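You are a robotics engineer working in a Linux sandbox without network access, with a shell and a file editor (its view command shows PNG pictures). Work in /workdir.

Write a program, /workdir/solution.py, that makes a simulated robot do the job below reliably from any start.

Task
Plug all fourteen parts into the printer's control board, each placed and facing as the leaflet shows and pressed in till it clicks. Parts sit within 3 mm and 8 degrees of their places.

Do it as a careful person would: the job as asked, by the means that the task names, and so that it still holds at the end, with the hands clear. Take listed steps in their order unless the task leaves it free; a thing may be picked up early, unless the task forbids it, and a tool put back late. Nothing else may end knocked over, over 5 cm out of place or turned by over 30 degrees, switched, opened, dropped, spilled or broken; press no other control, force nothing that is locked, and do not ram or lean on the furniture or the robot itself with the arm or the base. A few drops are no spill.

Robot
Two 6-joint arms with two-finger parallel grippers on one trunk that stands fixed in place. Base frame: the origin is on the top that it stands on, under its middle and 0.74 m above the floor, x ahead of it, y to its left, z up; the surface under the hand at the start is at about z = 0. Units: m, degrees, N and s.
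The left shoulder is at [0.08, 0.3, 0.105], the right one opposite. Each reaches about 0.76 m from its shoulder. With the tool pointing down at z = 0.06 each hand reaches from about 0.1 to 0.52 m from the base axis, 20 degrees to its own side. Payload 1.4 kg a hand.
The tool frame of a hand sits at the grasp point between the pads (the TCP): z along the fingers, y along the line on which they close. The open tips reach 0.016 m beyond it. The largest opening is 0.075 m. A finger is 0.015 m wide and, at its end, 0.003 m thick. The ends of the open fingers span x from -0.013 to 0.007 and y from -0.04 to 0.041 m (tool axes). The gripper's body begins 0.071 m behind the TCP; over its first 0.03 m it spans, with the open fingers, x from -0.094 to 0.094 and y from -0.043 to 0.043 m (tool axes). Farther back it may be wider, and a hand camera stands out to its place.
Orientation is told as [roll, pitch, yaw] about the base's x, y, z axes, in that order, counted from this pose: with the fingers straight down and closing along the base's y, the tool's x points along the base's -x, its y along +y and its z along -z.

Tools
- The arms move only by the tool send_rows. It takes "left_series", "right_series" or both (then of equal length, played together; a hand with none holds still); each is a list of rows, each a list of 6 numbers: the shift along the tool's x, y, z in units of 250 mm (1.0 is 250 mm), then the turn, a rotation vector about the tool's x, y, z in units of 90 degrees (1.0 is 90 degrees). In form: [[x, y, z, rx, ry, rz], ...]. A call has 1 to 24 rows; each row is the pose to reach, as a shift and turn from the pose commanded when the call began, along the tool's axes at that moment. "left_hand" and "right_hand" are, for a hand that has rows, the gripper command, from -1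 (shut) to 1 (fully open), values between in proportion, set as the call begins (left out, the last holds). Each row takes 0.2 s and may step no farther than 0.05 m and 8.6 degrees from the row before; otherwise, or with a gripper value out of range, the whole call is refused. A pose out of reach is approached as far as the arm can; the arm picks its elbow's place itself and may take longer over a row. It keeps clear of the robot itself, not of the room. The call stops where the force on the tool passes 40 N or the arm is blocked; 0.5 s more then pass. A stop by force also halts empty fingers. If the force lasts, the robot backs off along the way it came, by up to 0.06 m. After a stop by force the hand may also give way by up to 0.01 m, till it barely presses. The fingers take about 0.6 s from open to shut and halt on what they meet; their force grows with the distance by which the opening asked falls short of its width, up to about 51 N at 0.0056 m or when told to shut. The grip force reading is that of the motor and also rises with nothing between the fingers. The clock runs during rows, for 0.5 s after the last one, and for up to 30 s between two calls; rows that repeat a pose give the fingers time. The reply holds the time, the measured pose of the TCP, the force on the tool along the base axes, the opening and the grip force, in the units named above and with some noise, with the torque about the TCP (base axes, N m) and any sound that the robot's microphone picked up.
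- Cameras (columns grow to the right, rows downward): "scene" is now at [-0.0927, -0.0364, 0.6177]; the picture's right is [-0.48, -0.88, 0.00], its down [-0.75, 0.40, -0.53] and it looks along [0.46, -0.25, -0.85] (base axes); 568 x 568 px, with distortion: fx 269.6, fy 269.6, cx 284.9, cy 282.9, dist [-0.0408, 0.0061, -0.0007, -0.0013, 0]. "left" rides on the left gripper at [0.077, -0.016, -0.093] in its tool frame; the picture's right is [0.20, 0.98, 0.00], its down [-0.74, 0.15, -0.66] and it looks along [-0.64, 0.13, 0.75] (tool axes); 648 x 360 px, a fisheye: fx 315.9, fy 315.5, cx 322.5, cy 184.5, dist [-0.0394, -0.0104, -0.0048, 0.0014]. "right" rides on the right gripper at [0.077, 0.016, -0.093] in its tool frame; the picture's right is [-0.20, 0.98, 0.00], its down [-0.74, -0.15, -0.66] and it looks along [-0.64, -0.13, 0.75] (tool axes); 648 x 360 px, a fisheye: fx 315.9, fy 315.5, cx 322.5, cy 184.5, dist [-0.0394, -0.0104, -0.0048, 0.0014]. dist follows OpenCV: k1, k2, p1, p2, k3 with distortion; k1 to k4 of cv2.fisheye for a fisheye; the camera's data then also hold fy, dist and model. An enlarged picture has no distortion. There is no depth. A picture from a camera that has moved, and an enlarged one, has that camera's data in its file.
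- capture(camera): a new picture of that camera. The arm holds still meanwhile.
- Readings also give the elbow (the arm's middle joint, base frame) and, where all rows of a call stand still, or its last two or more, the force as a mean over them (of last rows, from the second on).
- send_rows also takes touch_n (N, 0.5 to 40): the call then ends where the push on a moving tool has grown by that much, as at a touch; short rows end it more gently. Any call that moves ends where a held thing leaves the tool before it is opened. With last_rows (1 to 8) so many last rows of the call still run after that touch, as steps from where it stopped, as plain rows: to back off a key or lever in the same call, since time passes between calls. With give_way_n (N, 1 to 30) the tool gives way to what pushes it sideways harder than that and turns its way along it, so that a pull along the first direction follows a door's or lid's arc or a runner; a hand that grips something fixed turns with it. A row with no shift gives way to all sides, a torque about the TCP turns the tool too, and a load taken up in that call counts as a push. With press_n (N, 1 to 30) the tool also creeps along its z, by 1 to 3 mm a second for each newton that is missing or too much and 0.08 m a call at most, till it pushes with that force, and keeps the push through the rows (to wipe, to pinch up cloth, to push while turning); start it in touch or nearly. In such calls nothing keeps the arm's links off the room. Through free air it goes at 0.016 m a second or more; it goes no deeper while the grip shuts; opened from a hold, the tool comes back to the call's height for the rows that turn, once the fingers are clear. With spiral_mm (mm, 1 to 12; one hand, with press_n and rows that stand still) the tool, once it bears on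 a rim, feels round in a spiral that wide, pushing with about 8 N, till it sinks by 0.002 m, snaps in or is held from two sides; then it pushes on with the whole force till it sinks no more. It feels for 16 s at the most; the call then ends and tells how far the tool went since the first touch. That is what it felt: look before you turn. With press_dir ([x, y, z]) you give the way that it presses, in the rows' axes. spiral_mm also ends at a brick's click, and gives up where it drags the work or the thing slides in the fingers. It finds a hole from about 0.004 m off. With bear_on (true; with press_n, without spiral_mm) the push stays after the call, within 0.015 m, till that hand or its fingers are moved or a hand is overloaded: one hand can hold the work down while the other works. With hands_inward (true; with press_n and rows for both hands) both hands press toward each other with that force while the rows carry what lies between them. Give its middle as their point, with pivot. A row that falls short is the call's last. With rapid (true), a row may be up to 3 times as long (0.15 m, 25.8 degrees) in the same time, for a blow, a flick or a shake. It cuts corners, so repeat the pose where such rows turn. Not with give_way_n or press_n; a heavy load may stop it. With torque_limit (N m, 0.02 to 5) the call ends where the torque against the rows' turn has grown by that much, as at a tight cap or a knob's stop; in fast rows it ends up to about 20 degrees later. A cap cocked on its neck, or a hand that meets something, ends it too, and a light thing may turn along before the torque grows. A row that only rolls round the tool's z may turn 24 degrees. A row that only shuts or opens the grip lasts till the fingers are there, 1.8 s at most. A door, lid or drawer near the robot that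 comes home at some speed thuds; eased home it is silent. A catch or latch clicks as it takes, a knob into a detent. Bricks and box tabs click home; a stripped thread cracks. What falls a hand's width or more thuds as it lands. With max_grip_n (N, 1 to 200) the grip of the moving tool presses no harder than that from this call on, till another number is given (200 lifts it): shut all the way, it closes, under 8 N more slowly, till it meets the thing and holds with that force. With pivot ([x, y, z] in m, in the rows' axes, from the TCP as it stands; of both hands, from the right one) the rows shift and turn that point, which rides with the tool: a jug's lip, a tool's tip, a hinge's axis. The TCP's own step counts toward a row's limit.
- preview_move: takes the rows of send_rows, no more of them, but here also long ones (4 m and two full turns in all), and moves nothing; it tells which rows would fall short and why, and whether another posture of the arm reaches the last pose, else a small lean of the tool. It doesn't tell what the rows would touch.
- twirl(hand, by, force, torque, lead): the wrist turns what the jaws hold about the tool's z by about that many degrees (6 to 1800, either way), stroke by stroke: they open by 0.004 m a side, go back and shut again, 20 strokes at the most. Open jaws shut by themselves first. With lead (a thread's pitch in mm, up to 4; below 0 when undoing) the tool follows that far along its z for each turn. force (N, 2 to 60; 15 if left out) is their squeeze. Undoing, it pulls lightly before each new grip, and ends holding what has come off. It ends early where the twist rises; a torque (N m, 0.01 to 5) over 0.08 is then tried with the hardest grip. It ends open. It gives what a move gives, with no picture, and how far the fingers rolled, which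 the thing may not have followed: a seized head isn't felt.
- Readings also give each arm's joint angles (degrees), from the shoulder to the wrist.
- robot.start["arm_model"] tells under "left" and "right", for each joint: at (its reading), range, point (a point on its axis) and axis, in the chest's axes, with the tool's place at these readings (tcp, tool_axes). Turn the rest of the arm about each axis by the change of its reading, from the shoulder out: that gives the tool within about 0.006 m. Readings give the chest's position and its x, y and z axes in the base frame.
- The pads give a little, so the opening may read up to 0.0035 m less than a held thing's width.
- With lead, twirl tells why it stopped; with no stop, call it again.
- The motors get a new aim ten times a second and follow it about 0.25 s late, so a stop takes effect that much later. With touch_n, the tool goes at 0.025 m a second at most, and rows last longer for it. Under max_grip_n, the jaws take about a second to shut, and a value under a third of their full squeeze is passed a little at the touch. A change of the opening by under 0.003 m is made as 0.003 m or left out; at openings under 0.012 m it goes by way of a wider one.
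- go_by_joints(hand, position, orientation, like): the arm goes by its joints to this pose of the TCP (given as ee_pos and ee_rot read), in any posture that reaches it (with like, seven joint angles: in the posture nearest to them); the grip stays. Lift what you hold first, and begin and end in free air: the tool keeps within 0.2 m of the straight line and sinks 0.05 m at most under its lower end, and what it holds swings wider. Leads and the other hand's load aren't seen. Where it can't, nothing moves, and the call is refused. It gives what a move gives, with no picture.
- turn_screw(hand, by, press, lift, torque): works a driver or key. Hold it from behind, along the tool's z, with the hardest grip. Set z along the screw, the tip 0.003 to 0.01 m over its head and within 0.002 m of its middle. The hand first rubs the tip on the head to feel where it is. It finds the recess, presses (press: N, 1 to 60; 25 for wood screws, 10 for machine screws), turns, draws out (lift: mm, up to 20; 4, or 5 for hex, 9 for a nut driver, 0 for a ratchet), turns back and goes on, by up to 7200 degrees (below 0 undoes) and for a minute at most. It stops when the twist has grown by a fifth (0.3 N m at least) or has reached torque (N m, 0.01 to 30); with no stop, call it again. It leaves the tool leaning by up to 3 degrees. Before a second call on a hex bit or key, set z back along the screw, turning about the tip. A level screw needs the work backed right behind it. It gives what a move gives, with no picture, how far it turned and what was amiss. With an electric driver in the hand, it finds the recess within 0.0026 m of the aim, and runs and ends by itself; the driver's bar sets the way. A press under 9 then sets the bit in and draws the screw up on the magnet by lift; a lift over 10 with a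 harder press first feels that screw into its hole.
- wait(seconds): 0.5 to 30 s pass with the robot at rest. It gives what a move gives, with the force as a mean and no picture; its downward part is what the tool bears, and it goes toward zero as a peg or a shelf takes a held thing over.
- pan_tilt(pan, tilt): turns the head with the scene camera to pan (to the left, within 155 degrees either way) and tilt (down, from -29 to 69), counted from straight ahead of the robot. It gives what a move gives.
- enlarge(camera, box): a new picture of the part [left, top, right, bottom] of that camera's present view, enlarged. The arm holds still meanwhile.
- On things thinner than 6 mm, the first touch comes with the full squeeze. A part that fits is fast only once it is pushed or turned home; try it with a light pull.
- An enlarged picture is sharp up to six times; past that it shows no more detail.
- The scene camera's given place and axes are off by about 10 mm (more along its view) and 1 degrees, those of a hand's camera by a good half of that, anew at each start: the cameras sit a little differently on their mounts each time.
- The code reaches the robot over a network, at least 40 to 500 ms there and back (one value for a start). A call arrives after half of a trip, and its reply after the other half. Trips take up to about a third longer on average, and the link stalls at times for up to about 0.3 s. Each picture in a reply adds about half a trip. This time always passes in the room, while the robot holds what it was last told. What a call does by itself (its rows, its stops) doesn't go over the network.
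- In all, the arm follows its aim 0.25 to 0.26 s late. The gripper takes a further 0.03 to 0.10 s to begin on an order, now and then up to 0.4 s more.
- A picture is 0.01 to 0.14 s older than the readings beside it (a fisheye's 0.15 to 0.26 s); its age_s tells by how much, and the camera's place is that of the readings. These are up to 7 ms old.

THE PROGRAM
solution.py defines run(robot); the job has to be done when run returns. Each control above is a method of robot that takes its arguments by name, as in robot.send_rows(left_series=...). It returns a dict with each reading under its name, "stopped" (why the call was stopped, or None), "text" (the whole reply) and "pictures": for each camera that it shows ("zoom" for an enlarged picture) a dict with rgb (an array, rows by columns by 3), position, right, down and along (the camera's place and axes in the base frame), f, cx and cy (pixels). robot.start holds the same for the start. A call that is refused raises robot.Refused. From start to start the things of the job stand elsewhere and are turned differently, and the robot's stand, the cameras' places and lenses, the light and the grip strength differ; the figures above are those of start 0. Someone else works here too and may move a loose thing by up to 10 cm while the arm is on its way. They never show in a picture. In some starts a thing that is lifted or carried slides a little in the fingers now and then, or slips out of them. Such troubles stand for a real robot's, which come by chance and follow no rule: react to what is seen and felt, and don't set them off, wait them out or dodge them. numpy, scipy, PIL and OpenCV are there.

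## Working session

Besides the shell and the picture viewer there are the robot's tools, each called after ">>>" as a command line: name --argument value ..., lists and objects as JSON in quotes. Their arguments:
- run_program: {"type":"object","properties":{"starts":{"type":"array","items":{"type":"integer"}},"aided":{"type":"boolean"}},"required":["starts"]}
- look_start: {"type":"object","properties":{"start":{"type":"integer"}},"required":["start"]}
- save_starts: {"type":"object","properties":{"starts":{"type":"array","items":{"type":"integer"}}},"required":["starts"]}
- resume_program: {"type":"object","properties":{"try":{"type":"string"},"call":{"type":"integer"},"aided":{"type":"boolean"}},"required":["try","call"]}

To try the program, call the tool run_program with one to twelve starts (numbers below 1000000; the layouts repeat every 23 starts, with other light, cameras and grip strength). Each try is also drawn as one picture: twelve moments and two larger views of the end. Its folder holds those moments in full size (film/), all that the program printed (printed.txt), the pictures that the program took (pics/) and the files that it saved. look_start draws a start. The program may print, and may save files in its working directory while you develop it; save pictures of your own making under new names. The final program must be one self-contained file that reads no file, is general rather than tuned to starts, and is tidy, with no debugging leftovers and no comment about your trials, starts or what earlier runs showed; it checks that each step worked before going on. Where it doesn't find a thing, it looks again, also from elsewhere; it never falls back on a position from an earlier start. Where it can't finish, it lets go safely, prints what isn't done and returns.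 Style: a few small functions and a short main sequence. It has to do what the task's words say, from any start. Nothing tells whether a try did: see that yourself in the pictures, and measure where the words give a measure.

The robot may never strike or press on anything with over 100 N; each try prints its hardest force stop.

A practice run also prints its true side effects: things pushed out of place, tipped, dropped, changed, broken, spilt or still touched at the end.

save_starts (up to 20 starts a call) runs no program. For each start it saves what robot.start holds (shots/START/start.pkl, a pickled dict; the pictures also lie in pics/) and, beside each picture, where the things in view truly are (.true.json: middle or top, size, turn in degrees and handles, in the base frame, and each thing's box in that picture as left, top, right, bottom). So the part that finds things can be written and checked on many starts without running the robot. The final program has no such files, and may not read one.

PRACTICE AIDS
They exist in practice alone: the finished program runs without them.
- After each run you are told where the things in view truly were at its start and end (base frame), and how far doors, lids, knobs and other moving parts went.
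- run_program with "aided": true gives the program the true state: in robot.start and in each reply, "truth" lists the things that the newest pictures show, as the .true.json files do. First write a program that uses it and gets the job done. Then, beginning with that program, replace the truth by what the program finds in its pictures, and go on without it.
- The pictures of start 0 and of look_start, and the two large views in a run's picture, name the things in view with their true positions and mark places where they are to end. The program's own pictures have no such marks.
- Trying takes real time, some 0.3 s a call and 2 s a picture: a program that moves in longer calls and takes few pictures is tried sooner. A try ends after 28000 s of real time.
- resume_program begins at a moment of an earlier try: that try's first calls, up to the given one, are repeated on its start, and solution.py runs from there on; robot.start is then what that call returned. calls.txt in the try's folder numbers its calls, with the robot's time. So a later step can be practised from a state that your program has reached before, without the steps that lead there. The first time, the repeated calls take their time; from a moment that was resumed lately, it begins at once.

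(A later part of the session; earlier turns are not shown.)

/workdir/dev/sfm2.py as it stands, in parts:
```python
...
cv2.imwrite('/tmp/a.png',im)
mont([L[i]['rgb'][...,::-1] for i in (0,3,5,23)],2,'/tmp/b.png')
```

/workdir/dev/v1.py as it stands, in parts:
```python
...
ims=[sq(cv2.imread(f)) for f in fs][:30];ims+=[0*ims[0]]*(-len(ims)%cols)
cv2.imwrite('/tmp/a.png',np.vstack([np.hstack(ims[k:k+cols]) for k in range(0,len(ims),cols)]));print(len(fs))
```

>>> run_program --starts '[92,93,95,98,100,104,105,107,134,20,21,22]'

```text
start 92: the program ran to its end; ended at 2811 s after 1278 calls; force stops 0; side effects: none; picture: runs/043_start92/film.png
truly, at the start (base frame, m): stepper driver middle [0.365, -0.029, 0.016], turned 32.0 degrees; stepper driver middle [0.27, -0.057, 0.019], turned 84.0 degrees; stepper driver middle [0.26, -0.17, 0.021], turned 180.0 degrees; stepper driver middle [0.234, -0.209, 0.016], turned -167.0 degrees; stepper driver middle [0.426, -0.382, 0.016], turned -50.0 degrees; red blade fuse middle [0.376, -0.205, 0.011], turned 104.0 degrees; blue blade fuse middle [0.182, -0.032, 0.011], turned 150.0 degrees; yellow blade fuse middle [0.355, -0.469, 0.011], turned 95.0 degrees; terminal block middle [0.134, -0.134, 0.007], turned 107.0 degrees; terminal block middle [0.137, -0.086, 0.007], turned -145.0 degrees; heater relay middle [0.376, -0.247, 0.016], turned -113.0 degrees; wireless card middle [0.268, -0.52, 0.027], turned -90.0 degrees; firmware stick middle [0.213, -0.52, 0.031], turned -90.0 degrees; board fan middle [0.268, -0.605, 0.02], turned -90.0 degrees; drop off tray middle [0.458, 0.27, 0.03], turned -90.0 degrees; electronics board middle [0.298, -0.35, 0.01], turned -90.0 degrees
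truly, at the end (base frame, m): stepper driver middle [0.3, -0.394, 0.035], turned -90.0 degrees; stepper driver middle [0.3, -0.364, 0.035], turned -90.0 degrees; stepper driver middle [0.3, -0.304, 0.035], turned -90.0 degrees; stepper driver middle [0.3, -0.274, 0.035], turned -90.0 degrees; stepper driver middle [0.3, -0.334, 0.035], turned -90.0 degrees; red blade fuse middle [0.255, -0.272, 0.033], turned 90.0 degrees; blue blade fuse middle [0.255, -0.308, 0.033], turned 90.0 degrees; yellow blade fuse middle [0.255, -0.344, 0.033], turned 90.0 degrees; terminal block middle [0.211, -0.278, 0.033], turned -90.0 degrees; terminal block middle [0.211, -0.324, 0.033], turned -90.0 degrees; heater relay middle [0.3, -0.431, 0.038], turned -89.0 degrees; wireless card middle [0.211, -0.372, 0.04], turned -90.0 degrees; firmware stick middle [0.211, -0.422, 0.045], turned -89.0 degrees; board fan middle [0.255, -0.406, 0.038], turned -90.0 degrees; drop off tray middle [0.458, 0.27, 0.03], turned -90.0 degrees; control board case middle [0.258, -0.35, 0.023], turned -90.0 degrees
14 of 14 parts clicked home.

start 93: the program ran to its end; ended at 2557 s after 1384 calls; force stops 0; side effects: none; picture: runs/043_start93/film.png
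truly, at the start (base frame, m): stepper driver middle [0.288, -0.04, 0.016], turned 102.0 degrees; stepper driver middle [0.3, -0.095, 0.018], turned -168.0 degrees; stepper driver middle [0.237, -0.153, 0.016], turned 165.0 degrees; stepper driver middle [0.241, -0.482, 0.016], turned 24.0 degrees; stepper driver middle [0.271, -0.156, 0.02], turned 99.0 degrees; red blade fuse middle [0.43, -0.168, 0.011], turned -112.0 degrees; blue blade fuse middle [0.374, -0.085, 0.011], turned -145.0 degrees; yellow blade fuse middle [0.404, -0.324, 0.011], turned 43.0 degrees; terminal block middle [0.112, -0.248, 0.007], turned 86.0 degrees; terminal block middle [0.211, -0.074, 0.015], turned -122.0 degrees; heater relay middle [0.279, -0.559, 0.016], turned -125.0 degrees; wireless card middle [0.268, -0.52, 0.027], turned -90.0 degrees; firmware stick middle [0.213, -0.52, 0.031], turned -90.0 degrees; board fan middle [0.268, -0.605, 0.02], turned -90.0 degrees; drop off tray middle [0.458, 0.27, 0.03], turned -90.0 degrees; electronics board middle [0.298, -0.35, 0.01], turned -90.0 degrees
truly, at the end (base frame, m): stepper driver middle [0.3, -0.334, 0.035], turned -90.0 degrees; stepper driver middle [0.3, -0.364, 0.035], turned -90.0 degrees; stepper driver middle [0.3, -0.304, 0.035], turned -90.0 degrees; stepper driver middle [0.3, -0.394, 0.035], turned -89.0 degrees; stepper driver middle [0.3, -0.274, 0.035], turned -90.0 degrees; red blade fuse middle [0.255, -0.272, 0.033], turned 90.0 degrees; blue blade fuse middle [0.255, -0.308, 0.033], turned 90.0 degrees; yellow blade fuse middle [0.255, -0.344, 0.033], turned 90.0 degrees; terminal block middle [0.211, -0.278, 0.033], turned -91.0 degrees; terminal block middle [0.211, -0.324, 0.033], turned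 -90.0 degrees; heater relay middle [0.3, -0.431, 0.038], turned -89.0 degrees; wireless card middle [0.211, -0.372, 0.04], turned -89.0 degrees; firmware stick middle [0.211, -0.422, 0.044], turned -90.0 degrees; board fan middle [0.255, -0.406, 0.038], turned -90.0 degrees; drop off tray middle [0.458, 0.27, 0.03], turned -90.0 degrees; control board case middle [0.258, -0.35, 0.023], turned -90.0 degrees
14 of 14 parts clicked home.

start 95: the program ran to its end; ended at 2484 s after 1245 calls; force stops 0; side effects: none; picture: runs/043_start95/film.png
truly, at the start (base frame, m): stepper driver middle [0.179, 0.155, 0.016], turned 116.0 degrees; stepper driver middle [0.389, 0.143, 0.016], turned -101.0 degrees; stepper driver middle [0.406, -0.09, 0.016], turned -141.0 degrees; stepper driver middle [0.42, 0.021, 0.016], turned 60.0 degrees; stepper driver middle [0.373, -0.151, 0.016], turned -140.0 degrees; red blade fuse middle [0.361, -0.068, 0.011], turned -12.0 degrees; blue blade fuse middle [0.301, 0.136, 0.011], turned -167.0 degrees; yellow blade fuse middle [0.28, -0.022, 0.011], turned -18.0 degrees; terminal block middle [0.118, -0.187, 0.007], turned 36.0 degrees; terminal block middle [0.144, -0.253, 0.007], turned 18.0 degrees; heater relay middle [0.372, -0.289, 0.016], turned -47.0 degrees; wireless card middle [0.268, -0.32, 0.027], turned -90.0 degrees; firmware stick middle [0.213, -0.32, 0.031], turned -90.0 degrees; board fan middle [0.268, -0.405, 0.02], turned -90.0 degrees; site model leaflet middle [0.572, -0.375, 0.133], turned -90.0 degrees; drop off tray middle [0.458, 0.47, 0.03], turned -90.0 degrees
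truly, at the end (base frame, m): stepper driver middle [0.3, -0.194, 0.035], turned -90.0 degrees; stepper driver middle [0.3, -0.164, 0.035], turned -90.0 degrees; stepper driver middle [0.3, -0.104, 0.035], turned -90.0 degrees; stepper driver middle [0.3, -0.134, 0.035], turned -90.0 degrees; stepper driver middle [0.3, -0.074, 0.035], turned -90.0 degrees; red blade fuse middle [0.255, -0.072, 0.033], turned 90.0 degrees; blue blade fuse middle [0.255, -0.108, 0.033], turned 90.0 degrees; yellow blade fuse middle [0.255, -0.144, 0.033], turned 90.0 degrees; terminal block middle [0.211, -0.078, 0.033], turned -90.0 degrees; terminal block middle [0.211, -0.124, 0.033], turned -90.0 degrees; heater relay middle [0.3, -0.231, 0.038], turned -90.0 degrees; wireless card middle [0.211, -0.172, 0.04], turned -90.0 degrees; firmware stick middle [0.211, -0.222, 0.044], turned -90.0 degrees; board fan middle [0.255, -0.206, 0.038], turned -90.0 degrees; drop off tray middle [0.458, 0.47, 0.03], turned -90.0 degrees; control board leaflet middle [0.567, 0.066, 0.133], turned -89.0 degrees
14 of 14 parts clicked home.

start 98: the program ran to its end; ended at 3118 s after 1474 calls; force stops 0; side effects: none; picture: runs/043_start98/film.png
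truly, at the start (base frame, m): stepper driver middle [0.338, -0.094, 0.022], turned -71.0 degrees; stepper driver middle [0.248, -0.007, 0.008], turned -23.0 degrees; stepper driver middle [0.4, -0.286, 0.016], turned -155.0 degrees; stepper driver middle [0.325, -0.13, 0.022], turned 80.0 degrees; stepper driver middle [0.362, -0.408, 0.016], turned -120.0 degrees; red blade fuse middle [0.408, -0.176, 0.011], turned 156.0 degrees; blue blade fuse middle [0.395, -0.105, 0.011], turned 93.0 degrees; yellow blade fuse middle [0.403, -0.342, 0.011], turned -120.0 degrees; terminal block middle [0.134, -0.14, 0.007], turned -116.0 degrees; heater relay middle [0.361, -0.538, 0.016], turned -118.0 degrees; wireless card middle [0.268, -0.52, 0.027], turned -90.0 degrees; firmware stick middle [0.213, -0.52, 0.031], turned -90.0 degrees; board fan middle [0.268, -0.605, 0.02], turned -90.0 degrees; drop off tray middle [0.458, 0.27, 0.03], turned -90.0 degrees; electronics board middle [0.298, -0.35, 0.01], turned -90.0 degrees; control board case middle [0.258, -0.35, 0.023], turned -90.0 degrees
truly, at the end (base frame, m): stepper driver middle [0.3, -0.364, 0.035], turned -90.0 degrees; stepper driver middle [0.3, -0.394, 0.035], turned -90.0 degrees; stepper driver middle [0.3, -0.274, 0.035], turned -89.0 degrees; stepper driver middle [0.3, -0.334, 0.035], turned -90.0 degrees; stepper driver middle [0.3, -0.304, 0.035], turned -90.0 degrees; red blade fuse middle [0.255, -0.272, 0.033], turned 91.0 degrees; blue blade fuse middle [0.255, -0.308, 0.033], turned 91.0 degrees; yellow blade fuse middle [0.255, -0.344, 0.033], turned -89.0 degrees; terminal block middle [0.211, -0.278, 0.033], turned -90.0 degrees; terminal block middle [0.211, -0.324, 0.033],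 turned -90.0 degrees; heater relay middle [0.3, -0.431, 0.038], turned -89.0 degrees; wireless card middle [0.211, -0.372, 0.04], turned -89.0 degrees; firmware stick middle [0.211, -0.422, 0.044], turned -90.0 degrees; board fan middle [0.255, -0.406, 0.038], turned -90.0 degrees; drop off tray middle [0.458, 0.27, 0.03], turned -90.0 degrees; control board case middle [0.258, -0.35, 0.023], turned -90.0 degrees
14 of 14 parts clicked home.

start 100: the program ran to its end; ended at 2624 s after 1277 calls; force stops 0; side effects: none; picture: runs/043_start100/film.png
truly, at the start (base frame, m): stepper driver middle [0.215, -0.025, 0.016], turned 93.0 degrees; stepper driver middle [0.292, -0.117, 0.017], turned -12.0 degrees; stepper driver middle [0.395, -0.24, 0.016], turned 127.0 degrees; stepper driver middle [0.372, -0.182, 0.016], turned 0.0 degrees; stepper driver middle [0.36, -0.359, 0.016], turned 126.0 degrees; red blade fuse middle [0.43, -0.294, 0.011], turned -90.0 degrees; blue blade fuse middle [0.402, -0.094, 0.011], turned -29.0 degrees; yellow blade fuse middle [0.402, -0.352, 0.011], turned 1.0 degrees; terminal block middle [0.148, -0.191, 0.011], turned 173.0 degrees; terminal block middle [0.232, -0.481, 0.015], turned -92.0 degrees; heater relay middle [0.423, -0.486, 0.016], turned -40.0 degrees; wireless card middle [0.268, -0.52, 0.027], turned -90.0 degrees; firmware stick middle [0.213, -0.52, 0.031], turned -90.0 degrees; board fan middle [0.268, -0.605, 0.02], turned -90.0 degrees; drop off tray middle [0.458, 0.27, 0.03], turned -90.0 degrees; electronics board middle [0.298, -0.35, 0.01], turned -90.0 degrees
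truly, at the end (base frame, m): stepper driver middle [0.3, -0.304, 0.035], turned -89.0 degrees; stepper driver middle [0.3, -0.394, 0.035], turned -90.0 degrees; stepper driver middle [0.3, -0.364, 0.035], turned -90.0 degrees; stepper driver middle [0.3, -0.334, 0.035], turned -90.0 degrees; stepper driver middle [0.3, -0.274, 0.035], turned -90.0 degrees; red blade fuse middle [0.255, -0.272, 0.033], turned 90.0 degrees; blue blade fuse middle [0.255, -0.308, 0.033], turned 91.0 degrees; yellow blade fuse middle [0.255, -0.344, 0.033], turned 91.0 degrees; terminal block middle [0.211, -0.278, 0.033], turned -90.0 degrees; terminal block middle [0.211, -0.324, 0.033], turned -90.0 degrees; heater relay middle [0.3, -0.431, 0.038], turned -89.0 degrees; wireless card middle [0.211, -0.372, 0.04], turned -90.0 degrees; firmware stick middle [0.211, -0.422, 0.044], turned -90.0 degrees; board fan middle [0.255, -0.406, 0.038], turned -90.0 degrees; drop off tray middle [0.458, 0.27, 0.03], turned -90.0 degrees; control board case middle [0.258, -0.35, 0.023], turned -90.0 degrees
14 of 14 parts clicked home.

start 104: the program ran to its end; ended at 2287 s after 1198 calls; force stops 0; side effects: none; picture: runs/043_start104/film.png
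truly, at the start (base frame, m): stepper driver middle [0.263, -0.048, 0.016], turned -92.0 degrees; stepper driver middle [0.219, -0.043, 0.016], turned 35.0 degrees; stepper driver middle [0.246, -0.135, 0.016], turned 153.0 degrees; stepper driver middle [0.326, -0.206, 0.022], turned 130.0 degrees; stepper driver middle [0.383, -0.17, 0.016], turned 10.0 degrees; red blade fuse middle [0.246, -0.182, 0.011], turned 15.0 degrees; blue blade fuse middle [0.166, -0.056, 0.011], turned -22.0 degrees; yellow blade fuse middle [0.424, -0.241, 0.011], turned 80.0 degrees; terminal block middle [0.139, -0.177, 0.007], turned 44.0 degrees; terminal block middle [0.223, -0.219, 0.015], turned -175.0 degrees; heater relay middle [0.385, -0.254, 0.016], turned 109.0 degrees; wireless card middle [0.268, -0.52, 0.027], turned -90.0 degrees; firmware stick middle [0.213, -0.52, 0.031], turned -90.0 degrees; board fan middle [0.268, -0.605, 0.02], turned -90.0 degrees; drop off tray middle [0.458, 0.27, 0.03], turned -90.0 degrees; electronics board middle [0.298, -0.35, 0.01], turned -90.0 degrees
truly, at the end (base frame, m): stepper driver middle [0.3, -0.364, 0.035], turned -90.0 degrees; stepper driver middle [0.3, -0.394, 0.035], turned -90.0 degrees; stepper driver middle [0.3, -0.334, 0.035], turned -90.0 degrees; stepper driver middle [0.3, -0.274, 0.035], turned -90.0 degrees; stepper driver middle [0.3, -0.304, 0.035], turned -90.0 degrees; red blade fuse middle [0.255, -0.272, 0.033], turned 90.0 degrees; blue blade fuse middle [0.255, -0.308, 0.033], turned 90.0 degrees; yellow blade fuse middle [0.255, -0.344, 0.033], turned 90.0 degrees; terminal block middle [0.211, -0.324, 0.033], turned -90.0 degrees; terminal block middle [0.211, -0.278, 0.033], turned -90.0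 degrees; heater relay middle [0.3, -0.431, 0.038], turned 90.0 degrees; wireless card middle [0.211, -0.372, 0.04], turned -90.0 degrees; firmware stick middle [0.211, -0.422, 0.044], turned -91.0 degrees; board fan middle [0.255, -0.406, 0.038], turned -90.0 degrees; drop off tray middle [0.458, 0.27, 0.03], turned -90.0 degrees; control board case middle [0.258, -0.35, 0.023], turned -90.0 degrees
14 of 14 parts clicked home.

start 105: the program ran to its end; ended at 2290 s after 1200 calls; force stops 0; side effects: none; picture: runs/043_start105/film.png
truly, at the start (base frame, m): stepper driver middle [0.165, -0.038, 0.016], turned -172.0 degrees; stepper driver middle [0.409, -0.044, 0.016], turned -77.0 degrees; stepper driver middle [0.42, -0.201, 0.016], turned 110.0 degrees; stepper driver middle [0.43, -0.365, 0.016], turned 146.0 degrees; stepper driver middle [0.408, -0.243, 0.016], turned 72.0 degrees; red blade fuse middle [0.297, -0.2, 0.011], turned 54.0 degrees; blue blade fuse middle [0.235, -0.006, 0.003], turned -32.0 degrees; yellow blade fuse middle [0.292, -0.138, 0.012], turned 115.0 degrees; terminal block middle [0.13, -0.092, 0.007], turned 97.0 degrees; terminal block middle [0.169, -0.147, 0.015], turned -180.0 degrees; heater relay middle [0.361, -0.41, 0.016], turned 46.0 degrees; wireless card middle [0.268, -0.52, 0.027], turned -90.0 degrees; firmware stick middle [0.213, -0.52, 0.031], turned -90.0 degrees; board fan middle [0.268, -0.605, 0.02], turned -90.0 degrees; drop off tray middle [0.458, 0.27, 0.03], turned -90.0 degrees; electronics board middle [0.298, -0.35, 0.01], turned -90.0 degrees
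truly, at the end (base frame, m): stepper driver middle [0.3, -0.394, 0.035], turned -90.0 degrees; stepper driver middle [0.3, -0.364, 0.035], turned -90.0 degrees; stepper driver middle [0.3, -0.334, 0.035], turned -90.0 degrees; stepper driver middle [0.3, -0.304, 0.035], turned -90.0 degrees; stepper driver middle [0.3, -0.274, 0.035], turned -90.0 degrees; red blade fuse middle [0.255, -0.272, 0.033], turned 90.0 degrees; blue blade fuse middle [0.255, -0.308, 0.033], turned 90.0 degrees; yellow blade fuse middle [0.255, -0.344, 0.033], turned 90.0 degrees; terminal block middle [0.211, -0.324, 0.033], turned -90.0 degrees; terminal block middle [0.211, -0.278, 0.033], turned -90.0 degrees; heater relay middle [0.3, -0.431, 0.038], turned 90.0 degrees; wireless card middle [0.211, -0.372, 0.04], turned -90.0 degrees; firmware stick middle [0.211, -0.422, 0.044], turned -90.0 degrees; board fan middle [0.255, -0.406, 0.038], turned -90.0 degrees; drop off tray middle [0.458, 0.27, 0.03], turned -90.0 degrees; control board case middle [0.258, -0.35, 0.023], turned -90.0 degrees
14 of 14 parts clicked home.

start 107: the program ran to its end; ended at 2815 s after 1483 calls; force stops 0; side effects: none; picture: runs/043_start107/film.png
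truly, at the start (base frame, m): stepper driver middle [0.357, -0.059, 0.02], turned -8.0 degrees; stepper driver middle [0.208, -0.061, 0.016], turned 42.0 degrees; stepper driver middle [0.409, -0.23, 0.016], turned -2.0 degrees; stepper driver middle [0.365, -0.289, 0.016], turned -1.0 degrees; stepper driver middle [0.406, -0.502, 0.016], turned 175.0 degrees; red blade fuse middle [0.374, -0.137, 0.011], turned 149.0 degrees; blue blade fuse middle [0.293, -0.013, 0.007], turned 96.0 degrees; yellow blade fuse middle [0.295, -0.203, 0.011], turned -41.0 degrees; terminal block middle [0.14, -0.159, 0.01], turned -115.0 degrees; terminal block middle [0.113, -0.232, 0.007], turned -128.0 degrees; heater relay middle [0.423, -0.427, 0.016], turned -56.0 degrees; wireless card middle [0.268, -0.52, 0.027], turned -90.0 degrees; firmware stick middle [0.213, -0.52, 0.031], turned -90.0 degrees; board fan middle [0.268, -0.605, 0.02], turned -90.0 degrees; drop off tray middle [0.458, 0.27, 0.03], turned -90.0 degrees; electronics board middle [0.298, -0.35, 0.01], turned -90.0 degrees
truly, at the end (base frame, m): stepper driver middle [0.301, -0.365, 0.035], turned -90.0 degrees; stepper driver middle [0.301, -0.395, 0.035], turned -90.0 degrees; stepper driver middle [0.301, -0.305, 0.035], turned -90.0 degrees; stepper driver middle [0.301, -0.275, 0.035], turned -90.0 degrees; stepper driver middle [0.301, -0.335, 0.035], turned -90.0 degrees; red blade fuse middle [0.256, -0.273, 0.033], turned 90.0 degrees; blue blade fuse middle [0.256, -0.309, 0.033], turned 91.0 degrees; yellow blade fuse middle [0.256, -0.345, 0.033], turned 90.0 degrees; terminal block middle [0.212, -0.325, 0.033], turned -90.0 degrees; terminal block middle [0.212, -0.279, 0.033],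 turned -90.0 degrees; heater relay middle [0.301, -0.432, 0.038], turned 90.0 degrees; wireless card middle [0.212, -0.373, 0.04], turned -90.0 degrees; firmware stick middle [0.212, -0.423, 0.044], turned -90.0 degrees; board fan middle [0.256, -0.407, 0.038], turned -90.0 degrees; drop off tray middle [0.458, 0.27, 0.03], turned -90.0 degrees; control board case middle [0.259, -0.351, 0.023], turned -90.0 degrees
14 of 14 parts clicked home.

start 134: the program ran to its end; ended at 3189 s after 1367 calls; force stops 0; side effects: none; picture: runs/043_start134/film.png
truly, at the start (base frame, m): stepper driver middle [0.298, -0.007, 0.011], turned 116.0 degrees; stepper driver middle [0.36, -0.038, 0.016], turned 118.0 degrees; stepper driver middle [0.404, -0.296, 0.016], turned 29.0 degrees; stepper driver middle [0.39, -0.176, 0.016], turned 17.0 degrees; stepper driver middle [0.403, -0.344, 0.016], turned -23.0 degrees; red blade fuse middle [0.41, -0.248, 0.011], turned 83.0 degrees; blue blade fuse middle [0.296, -0.065, 0.012], turned 127.0 degrees; yellow blade fuse middle [0.43, -0.182, 0.011], turned -128.0 degrees; terminal block middle [0.15, -0.139, 0.012], turned 0.0 degrees; terminal block middle [0.166, -0.07, 0.015], turned -160.0 degrees; heater relay middle [0.393, -0.546, 0.016], turned -141.0 degrees; wireless card middle [0.268, -0.52, 0.027], turned -90.0 degrees; firmware stick middle [0.213, -0.52, 0.031], turned -90.0 degrees; board fan middle [0.268, -0.605, 0.02], turned -90.0 degrees; drop off tray middle [0.458, 0.27, 0.03], turned -90.0 degrees; electronics board middle [0.298, -0.35, 0.01], turned -90.0 degrees
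truly, at the end (base frame, m): stepper driver middle [0.3, -0.394, 0.035], turned -90.0 degrees; stepper driver middle [0.3, -0.364, 0.035], turned -90.0 degrees; stepper driver middle [0.301, -0.274, 0.035], turned -90.0 degrees; stepper driver middle [0.3, -0.334, 0.035], turned -90.0 degrees; stepper driver middle [0.3, -0.304, 0.035], turned -90.0 degrees; red blade fuse middle [0.256, -0.271, 0.033], turned 89.0 degrees; blue blade fuse middle [0.255, -0.307, 0.033], turned 89.0 degrees; yellow blade fuse middle [0.255, -0.343, 0.033], turned 89.0 degrees; terminal block middle [0.212, -0.277, 0.033], turned -91.0 degrees; terminal block middle [0.211, -0.323, 0.033], turned -90.0 degrees; heater relay middle [0.3, -0.431, 0.038], turned -90.0 degrees; wireless card middle [0.211, -0.371, 0.041], turned -91.0 degrees; firmware stick middle [0.211, -0.421, 0.044], turned -91.0 degrees; board fan middle [0.255, -0.405, 0.038], turned -90.0 degrees; drop off tray middle [0.458, 0.27, 0.03], turned -90.0 degrees; control board case middle [0.258, -0.349, 0.023], turned -90.0 degrees
14 of 14 parts clicked home.

start 20: the program ran to its end; ended at 2761 s after 1278 calls; force stops 0; side effects: none; picture: runs/043_start20/film.png
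truly, at the start (base frame, m): stepper driver middle [0.242, 0.152, 0.01], turned 106.0 degrees; stepper driver middle [0.438, 0.079, 0.016], turned -118.0 degrees; stepper driver middle [0.476, -0.041, 0.016], turned -159.0 degrees; stepper driver middle [0.371, -0.047, 0.022], turned -66.0 degrees; stepper driver middle [0.469, -0.098, 0.016], turned -34.0 degrees; red blade fuse middle [0.468, 0.023, 0.011], turned 41.0 degrees; blue blade fuse middle [0.312, 0.093, 0.012], turned 5.0 degrees; yellow blade fuse middle [0.409, -0.208, 0.011], turned -13.0 degrees; terminal block middle [0.156, -0.02, 0.007], turned -63.0 degrees; terminal block middle [0.198, -0.15, 0.007], turned -90.0 degrees; heater relay middle [0.389, -0.404, 0.016], turned 85.0 degrees; wireless card middle [0.318, -0.37, 0.027], turned -90.0 degrees; firmware stick middle [0.263, -0.37, 0.031], turned -90.0 degrees; board fan middle [0.318, -0.455, 0.02], turned -90.0 degrees; electronics board middle [0.348, -0.2, 0.01], turned -90.0 degrees; control board case middle [0.308, -0.2, 0.023], turned -90.0 degrees
truly, at the end (base frame, m): stepper driver middle [0.35, -0.244, 0.035], turned -90.0 degrees; stepper driver middle [0.35, -0.214, 0.035], turned -90.0 degrees; stepper driver middle [0.35, -0.184, 0.035], turned -90.0 degrees; stepper driver middle [0.35, -0.124, 0.035], turned -90.0 degrees; stepper driver middle [0.35, -0.154, 0.035], turned -90.0 degrees; red blade fuse middle [0.305, -0.122, 0.033], turned 90.0 degrees; blue blade fuse middle [0.305, -0.158, 0.033], turned 90.0 degrees; yellow blade fuse middle [0.305, -0.194, 0.033], turned 90.0 degrees; terminal block middle [0.261, -0.128, 0.033], turned -90.0 degrees; terminal block middle [0.261, -0.174, 0.033], turned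 -90.0 degrees; heater relay middle [0.35, -0.281, 0.038], turned -90.0 degrees; wireless card middle [0.261, -0.222, 0.04], turned -90.0 degrees; firmware stick middle [0.261, -0.272, 0.044], turned -90.0 degrees; board fan middle [0.305, -0.256, 0.038], turned -90.0 degrees; drop off tray middle [0.508, 0.42, 0.03], turned -90.0 degrees
14 of 14 parts clicked home.

start 21: the program ran to its end; ended at 2601 s after 1261 calls; force stops 0; side effects: none; picture: runs/043_start21/film.png
truly, at the start (base frame, m): stepper driver middle [0.266, -0.054, 0.016], turned -123.0 degrees; stepper driver middle [0.193, -0.052, 0.008], turned -125.0 degrees; stepper driver middle [0.344, -0.167, 0.019], turned 34.0 degrees; stepper driver middle [0.456, -0.245, 0.016], turned 153.0 degrees; stepper driver middle [0.418, -0.152, 0.016], turned -113.0 degrees; red blade fuse middle [0.294, -0.168, 0.011], turned -9.0 degrees; blue blade fuse middle [0.439, -0.072, 0.011], turned 129.0 degrees; yellow blade fuse middle [0.427, -0.385, 0.011], turned -137.0 degrees; terminal block middle [0.217, -0.201, 0.015], turned -119.0 degrees; terminal block middle [0.259, -0.187, 0.015], turned -110.0 degrees; heater relay middle [0.412, -0.299, 0.016], turned -157.0 degrees; wireless card middle [0.318, -0.52, 0.027], turned -90.0 degrees; firmware stick middle [0.263, -0.52, 0.031], turned -90.0 degrees; board fan middle [0.318, -0.605, 0.02], turned -90.0 degrees; electronics board middle [0.348, -0.35, 0.01], turned -90.0 degrees; control board case middle [0.308, -0.35, 0.023], turned -90.0 degrees
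truly, at the end (base frame, m): stepper driver middle [0.35, -0.364, 0.035], turned -90.0 degrees; stepper driver middle [0.35, -0.394, 0.035], turned -90.0 degrees; stepper driver middle [0.35, -0.274, 0.035], turned -89.0 degrees; stepper driver middle [0.35, -0.304, 0.035], turned -89.0 degrees; stepper driver middle [0.35, -0.334, 0.035], turned -90.0 degrees; red blade fuse middle [0.305, -0.272, 0.033], turned 90.0 degrees; blue blade fuse middle [0.305, -0.308, 0.033], turned 90.0 degrees; yellow blade fuse middle [0.305, -0.344, 0.033], turned 90.0 degrees; terminal block middle [0.261, -0.278, 0.033], turned -90.0 degrees; terminal block middle [0.261, -0.324, 0.033], turned -90.0 degrees; heater relay middle [0.35, -0.431, 0.038], turned 90.0 degrees; wireless card middle [0.261, -0.372, 0.041], turned -90.0 degrees; firmware stick middle [0.261, -0.422, 0.044], turned -90.0 degrees; board fan middle [0.305, -0.406, 0.038], turned -90.0 degrees; drop off tray middle [0.508, 0.27, 0.03], turned -90.0 degrees; control board case middle [0.308, -0.35, 0.023], turned -90.0 degrees
14 of 14 parts clicked home.

start 22: the program ran to its end; ended at 2407 s after 1285 calls; force stops 0; side effects: none; picture: runs/043_start22/film.png
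truly, at the start (base frame, m): stepper driver middle [0.289, -0.014, 0.019], turned -4.0 degrees; stepper driver middle [0.382, -0.068, 0.016], turned -34.0 degrees; stepper driver middle [0.368, -0.334, 0.016], turned 62.0 degrees; stepper driver middle [0.427, -0.191, 0.016], turned 68.0 degrees; stepper driver middle [0.409, -0.452, 0.016], turned 169.0 degrees; red blade fuse middle [0.419, -0.097, 0.011], turned 43.0 degrees; blue blade fuse middle [0.173, 0.035, 0.008], turned -178.0 degrees; yellow blade fuse middle [0.407, -0.141, 0.011], turned 169.0 degrees; terminal block middle [0.143, -0.25, 0.007], turned 17.0 degrees; terminal block middle [0.166, -0.099, 0.015], turned -87.0 degrees; heater relay middle [0.392, -0.296, 0.016], turned 161.0 degrees; wireless card middle [0.268, -0.47, 0.027], turned -90.0 degrees; firmware stick middle [0.213, -0.47, 0.031], turned -90.0 degrees; board fan middle [0.268, -0.555, 0.02], turned -90.0 degrees; drop off tray middle [0.458, 0.32, 0.03], turned -90.0 degrees; electronics board middle [0.298, -0.3, 0.01], turned -90.0 degrees
truly, at the end (base frame, m): stepper driver middle [0.3, -0.344, 0.035], turned -89.0 degrees; stepper driver middle [0.3, -0.314, 0.035], turned -88.0 degrees; stepper driver middle [0.3, -0.224, 0.035], turned -89.0 degrees; stepper driver middle [0.3, -0.254, 0.035], turned -90.0 degrees; stepper driver middle [0.3, -0.284, 0.035], turned -90.0 degrees; red blade fuse middle [0.255, -0.222, 0.033], turned 91.0 degrees; blue blade fuse middle [0.255, -0.258, 0.033], turned 90.0 degrees; yellow blade fuse middle [0.255, -0.294, 0.033], turned 90.0 degrees; terminal block middle [0.211, -0.228, 0.033], turned -90.0 degrees; terminal block middle [0.211, -0.274, 0.033], turned -90.0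 degrees; heater relay middle [0.3, -0.381, 0.038], turned -89.0 degrees; wireless card middle [0.211, -0.322, 0.04], turned -90.0 degrees; firmware stick middle [0.211, -0.372, 0.044], turned -90.0 degrees; board fan middle [0.255, -0.356, 0.038], turned -90.0 degrees; drop off tray middle [0.458, 0.32, 0.03], turned -90.0 degrees; control board case middle [0.258, -0.3, 0.023], turned -90.0 degrees
14 of 14 parts clicked home.
```

```bash
cd /workdir; cat old/src_v043/[a-y]_*.py | cmp - solution.py && echo same-as-tested; ls runs/043_start22 | head -20; cat runs/043_start*/printed.txt | sort | uniq -c; head -3 runs/043_start22/calls.txt; for d in runs/043_start*; do echo -n "$d: "; awk '{ $1=""; $2=""; $3=""; print }' $d/calls.txt | sort | uniq -c | tr -s ' ' | tr '\n' ';' | cut -c1-220; echo; done; grep -n "#" solution.py | grep -v "# -----" | cut -c1-140; grep -n -i "start\b\|run [0-9]\|trial\|debug" solution.py | cut -c1-120
```

```text
same-as-tested
calls.txt
film
film.png
pics
printed.txt
solution.py
     12 14 of 14 parts clicked home.
1 0.2 s capture
2 1.6 s preview_move
3 5.4 s send_rows
runs/043_start100:  14 capture; 109 enlarge; 373 preview_move; 781 send_rows;

runs/043_start104:  14 capture; 107 enlarge; 360 preview_move; 717 send_rows;

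runs/043_start105:  14 capture; 100 enlarge; 375 preview_move; 711 send_rows;

runs/043_start107:  16 capture; 129 enlarge; 478 preview_move; 860 send_rows;

runs/043_start134:  14 capture; 114 enlarge; 407 preview_move; 832 send_rows;

runs/043_start20:  31 capture; 113 enlarge; 390 preview_move; 744 send_rows;

runs/043_start21:  15 capture; 114 enlarge; 391 preview_move; 741 send_rows;

runs/043_start22:  14 capture; 111 enlarge; 413 preview_move; 747 send_rows;

runs/043_start92:  13 capture; 106 enlarge; 394 preview_move; 765 send_rows;

runs/043_start93:  21 capture; 125 enlarge; 488 preview_move; 750 send_rows;

runs/043_start95:  14 capture; 103 enlarge; 391 preview_move; 737 send_rows;

runs/043_start98:  17 capture; 135 enlarge; 461 preview_move; 861 send_rows;

94:# The streak that each colour makes in (log red/green, log blue/green), and its width.
268:# The leaflet's steps in their order: the part, and its place on the board.
274:# The floors of the holders that keep the thin parts upright.
315:# A finger's sections: z, near x, far x, the set-back of its inner face, its thickness.
652:# Each joint's place on the link before it, its axis, how far it is used, and its dead band.
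658:# Dying shakes, which leave each joint in the middle of its dead band.
661:# How high the hand waits over its goal, and how far it may stray on the way down.
664:# How large the errors may be of the foot, the joints' zeros, their sag and the camera's mount.
945:# How far the fingers are open when they shove a part.
947:# With the elbow folded farther than this, the hand comes too near the shoulder.
949:# The orientations in which a part can rest, with their costs: in a holder, upright, lying, on its head.
1182:# How far the case may be from where it is thought to be: it can slide and turn, but stays on the mat.
1429:# The sideways forces with which a part feels for its socket, and the downward ones that press it home, in N.
439:    start, prior = T, np.diag((np.repeat(doubt, 6 // len(doubt)) * UNITS) ** -2.0)
444:            pull = prior @ offset(inv(T) @ start, shape.centre)
752:        self.note(robot.start)
754:        self.gains = white_balance(robot.start["pictures"][side]["rgb"])
755:        self.wide = Picture(robot.start["pictures"][side], 1)
883:        start = self.tool(self.aim)
884:        move = offset(inv(start) @ T)
886:        path = self.solve(np.array([start @ nudge(move * share) for share in [*shares, 1, 1, 1]]))
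1191:        self.gains = white_balance(robot.start["pictures"]["scene"]["rgb"])
```

View /workdir/runs/043_start22/film.png

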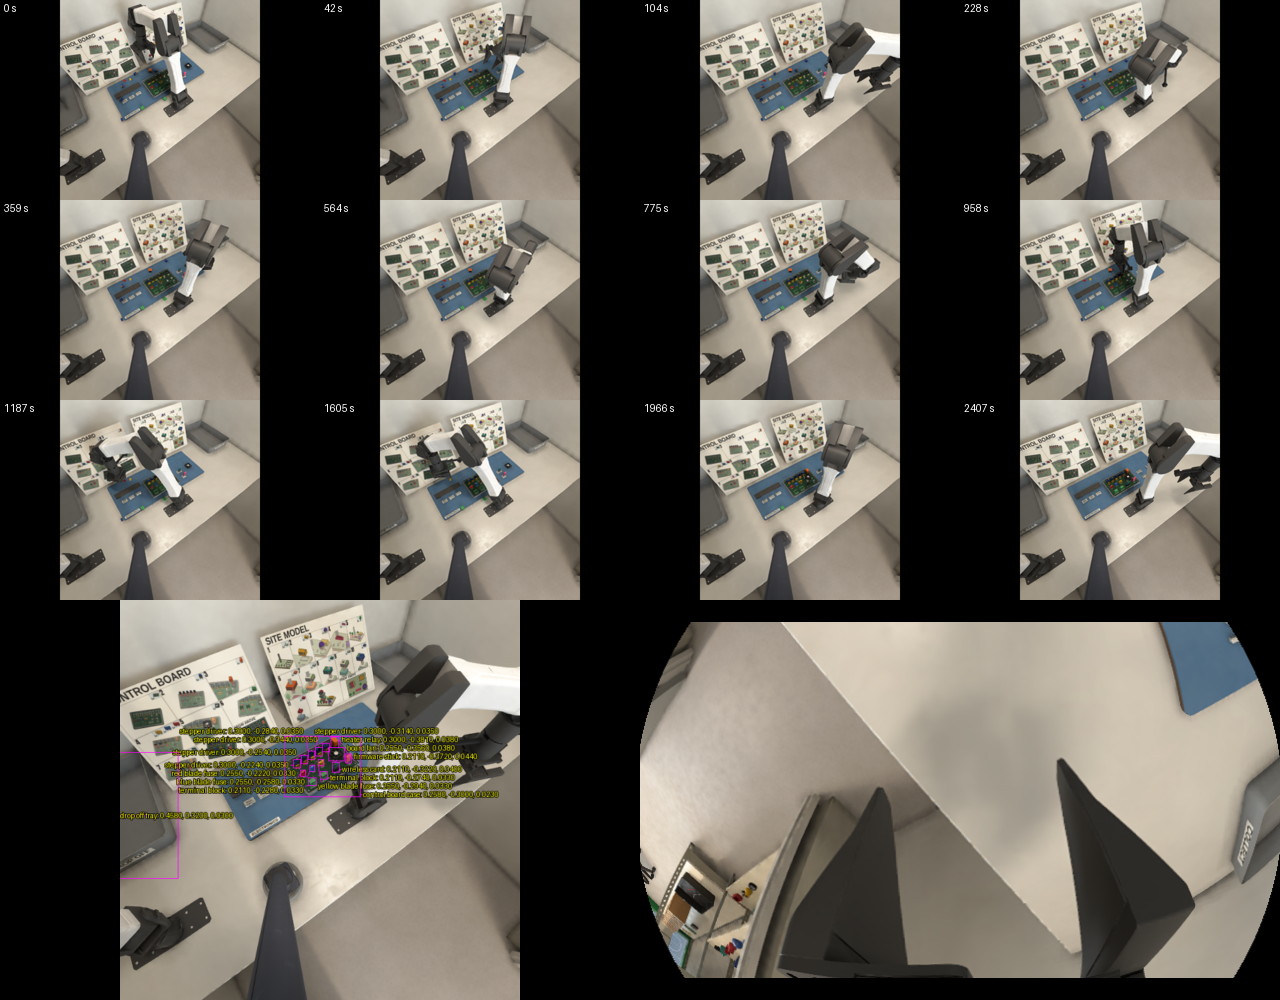

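```bash
cd /workdir; for d in runs/043_start*; do echo -n "$(basename $d): "; ls $d/pics/*.png | sed -E 's/.*\/0*([0-9]+)_([a-z]+).png/\1\2/' | grep -v zoom | sort -n | awk '{n=$0+0; if(n>70) printf "%s ",$0}'; echo; done; ls runs/043_start20/pics | head -8; ls runs/043_start20/film | head -20
```

```text
043_start100: 287scene 
043_start104: 991scene 
043_start105: 729scene 
043_start107: 1059scene 1134scene 1271scene 1432scene 
043_start134: 1298scene 
043_start20: 478scene 485right 488right 491right 494right 497right 500right 503right 507right 510right 514right 526right 539right 552right 555right 558right 563right 1096scene 
043_start21: 581scene 599scene 
043_start22: 808scene 1078scene 
043_start92: 
043_start93: 253scene 345scene 469scene 475right 997scene 1025scene 1107scene 1136scene 
043_start95: 1116scene 
043_start98: 819scene 836scene 1048scene 1206scene 
000_left.json
000_left.png
000_right.json
000_right.png
000_scene.json
000_scene.png
001_scene.json
001_scene.png
00_0s.png
01_72s.png
02_135s.png
03_285s.png
04_450s.png
05_770s.png
06_918s.png
07_1265s.png
08_1563s.png
09_2144s.png
10_2471s.png
11_2761s.png
```

```bash
cd /workdir; python3 - <<'E'
import cv2,glob,numpy as np,re
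def num(f): return int(re.search(r'/(\d+)_\w+\.png',f)[1])
def tile(f,w=300,h=300):
    im=cv2.imread(f);s=min(w/im.shape[1],h/im.shape[0]);im=cv2.resize(im,None,fx=s,fy=s,interpolation=cv2.INTER_AREA)
    out=np.zeros((h,w,3),np.uint8);out[:im.shape[0],:im.shape[1]]=im;cv2.putText(out,f.split('/')[-1][:-4],(4,16),0,.55,(0,255,255),2);return out
fs=[f for f in sorted(glob.glob('runs/043_start20/pics/*.png'),key=num) if 425<=num(f)<=600 and ('zoom' in f or num(f)>550)]
T=[tile(f,260,260) for f in fs[:24]];T+=[np.zeros_like(T[0])]*(-len(T)%6)
cv2.imwrite('/tmp/a.png',np.vstack([np.hstack(T[i:i+6]) for i in range(0,len(T),6)]));print(len(fs))
rows=[]
for n in (20,21,22):
    fs=sorted(glob.glob(f'runs/043_start{n}/pics/*.png'),key=num)
    ws=[f for f in fs if f.endswith('right.png') and num(f)<70]
    rows.append(np.hstack([tile(f'runs/043_start{n}/pics/000_right.png',648,360),tile(sorted(glob.glob(f'runs/043_start{n}/film/*.png'))[-1],480,360),tile(fs[-1],360,360)]))
cv2.imwrite('/tmp/b.png',np.vstack(rows))
E
```

```text
20
```

View /tmp/a.png

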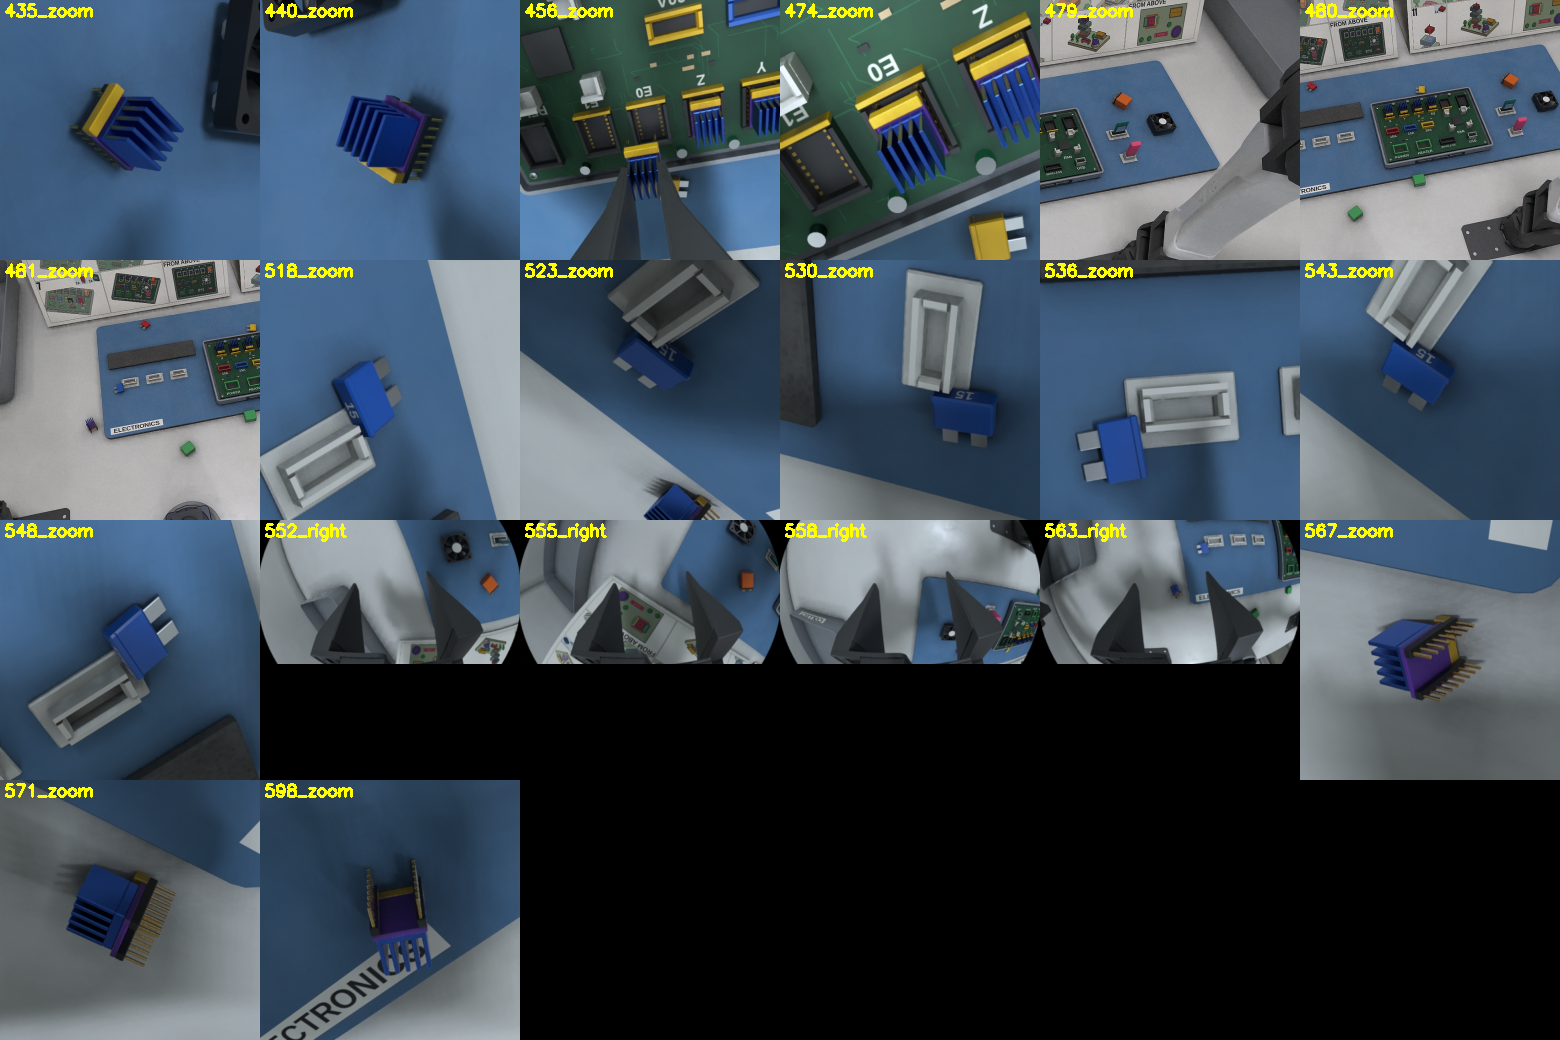

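View /tmp/b.png

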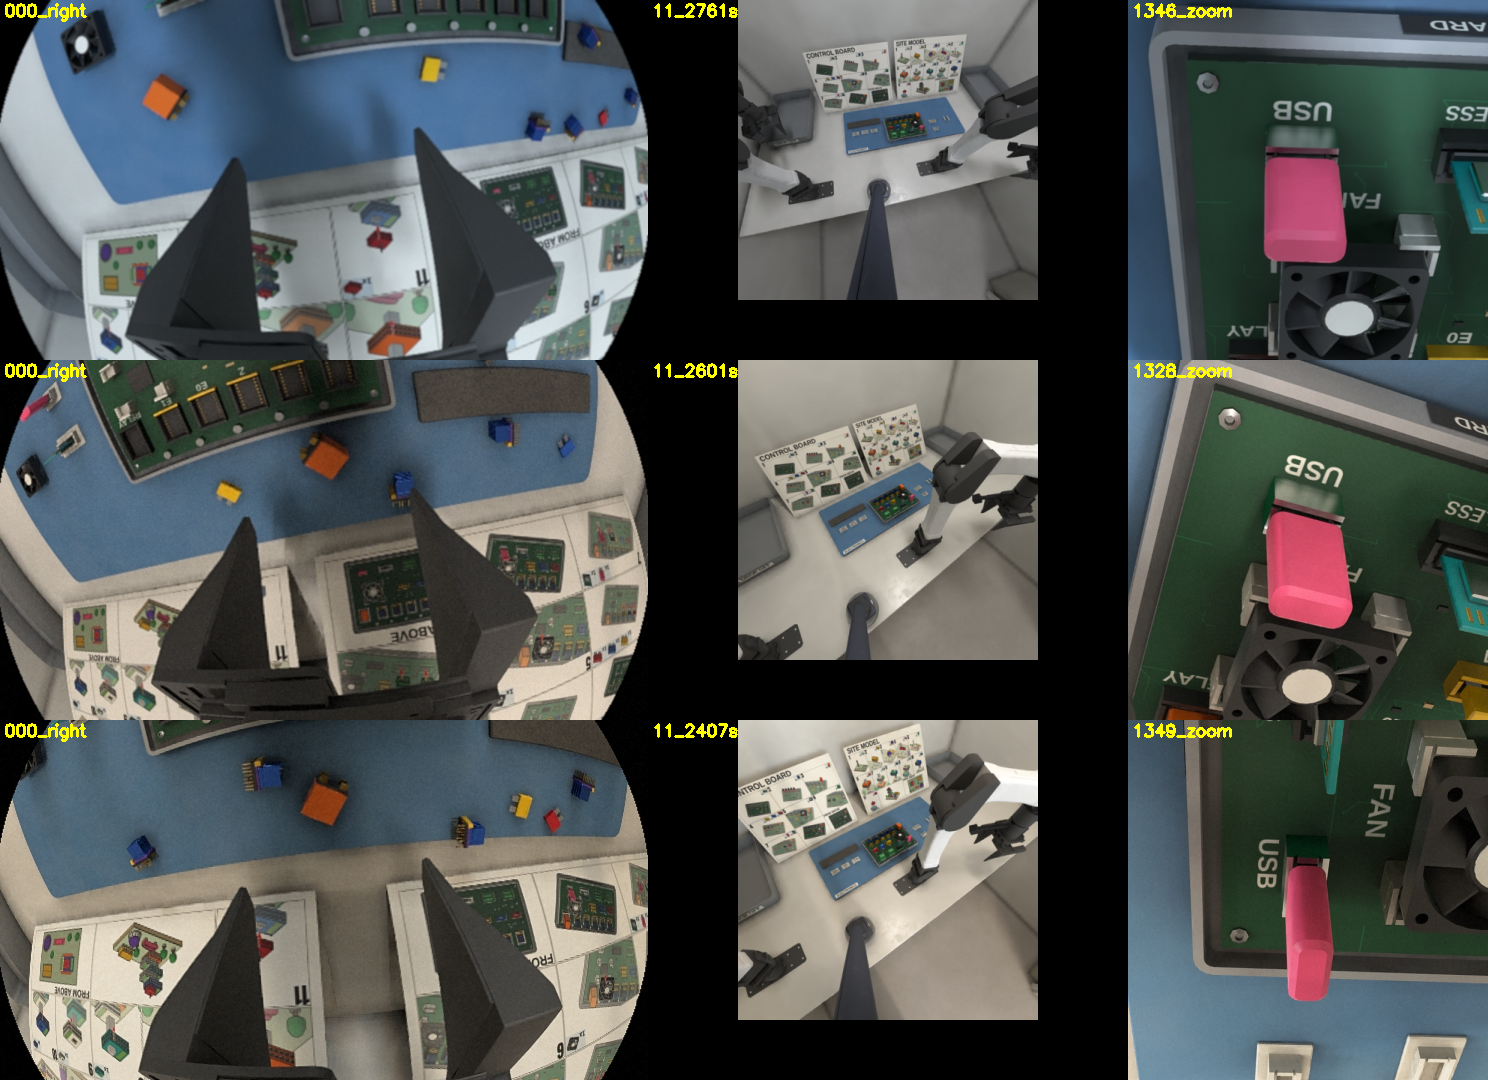

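```bash
cd /workdir; python3 - <<'E'
import cv2,glob,numpy as np,re,json
def num(f): return int(re.search(r'/(\d+)_\w+\.png',f)[1])
def tile(f,tag,w=170):
    im=cv2.resize(cv2.imread(f),(w,w),interpolation=cv2.INTER_AREA);cv2.putText(im,tag,(3,14),0,.45,(0,255,255),1);return im
groups=[]
for n in (92,93,95,98,100,104,105,107,134,20,21,22):
    fs=sorted(glob.glob(f'runs/043_start{n}/pics/*.png'),key=num)
    S=[num(f) for f in fs if f.endswith('scene.png') and num(f)>70]
    hand=[f for f in fs if f.endswith('zoom.png') and not any(0<num(f)-s<=3 for s in S)]
    for s in S:
        g=[f for f in hand if num(f)<s][-2:]+[f for f in hand if num(f)>s][:1]
        groups.append(np.hstack([tile(f,f'{n}: {num(f)}'+(f' (>{s})' if num(f)>s else '')) for f in g]+[np.full((170,14,3),255,np.uint8)]))
print(len(groups));groups+=[np.zeros_like(groups[0])]*(-len(groups)%3)
cv2.imwrite('/tmp/a.png',np.vstack([np.hstack(groups[i:i+3]) for i in range(0,len(groups),3)]))
E
```

```text
26
```

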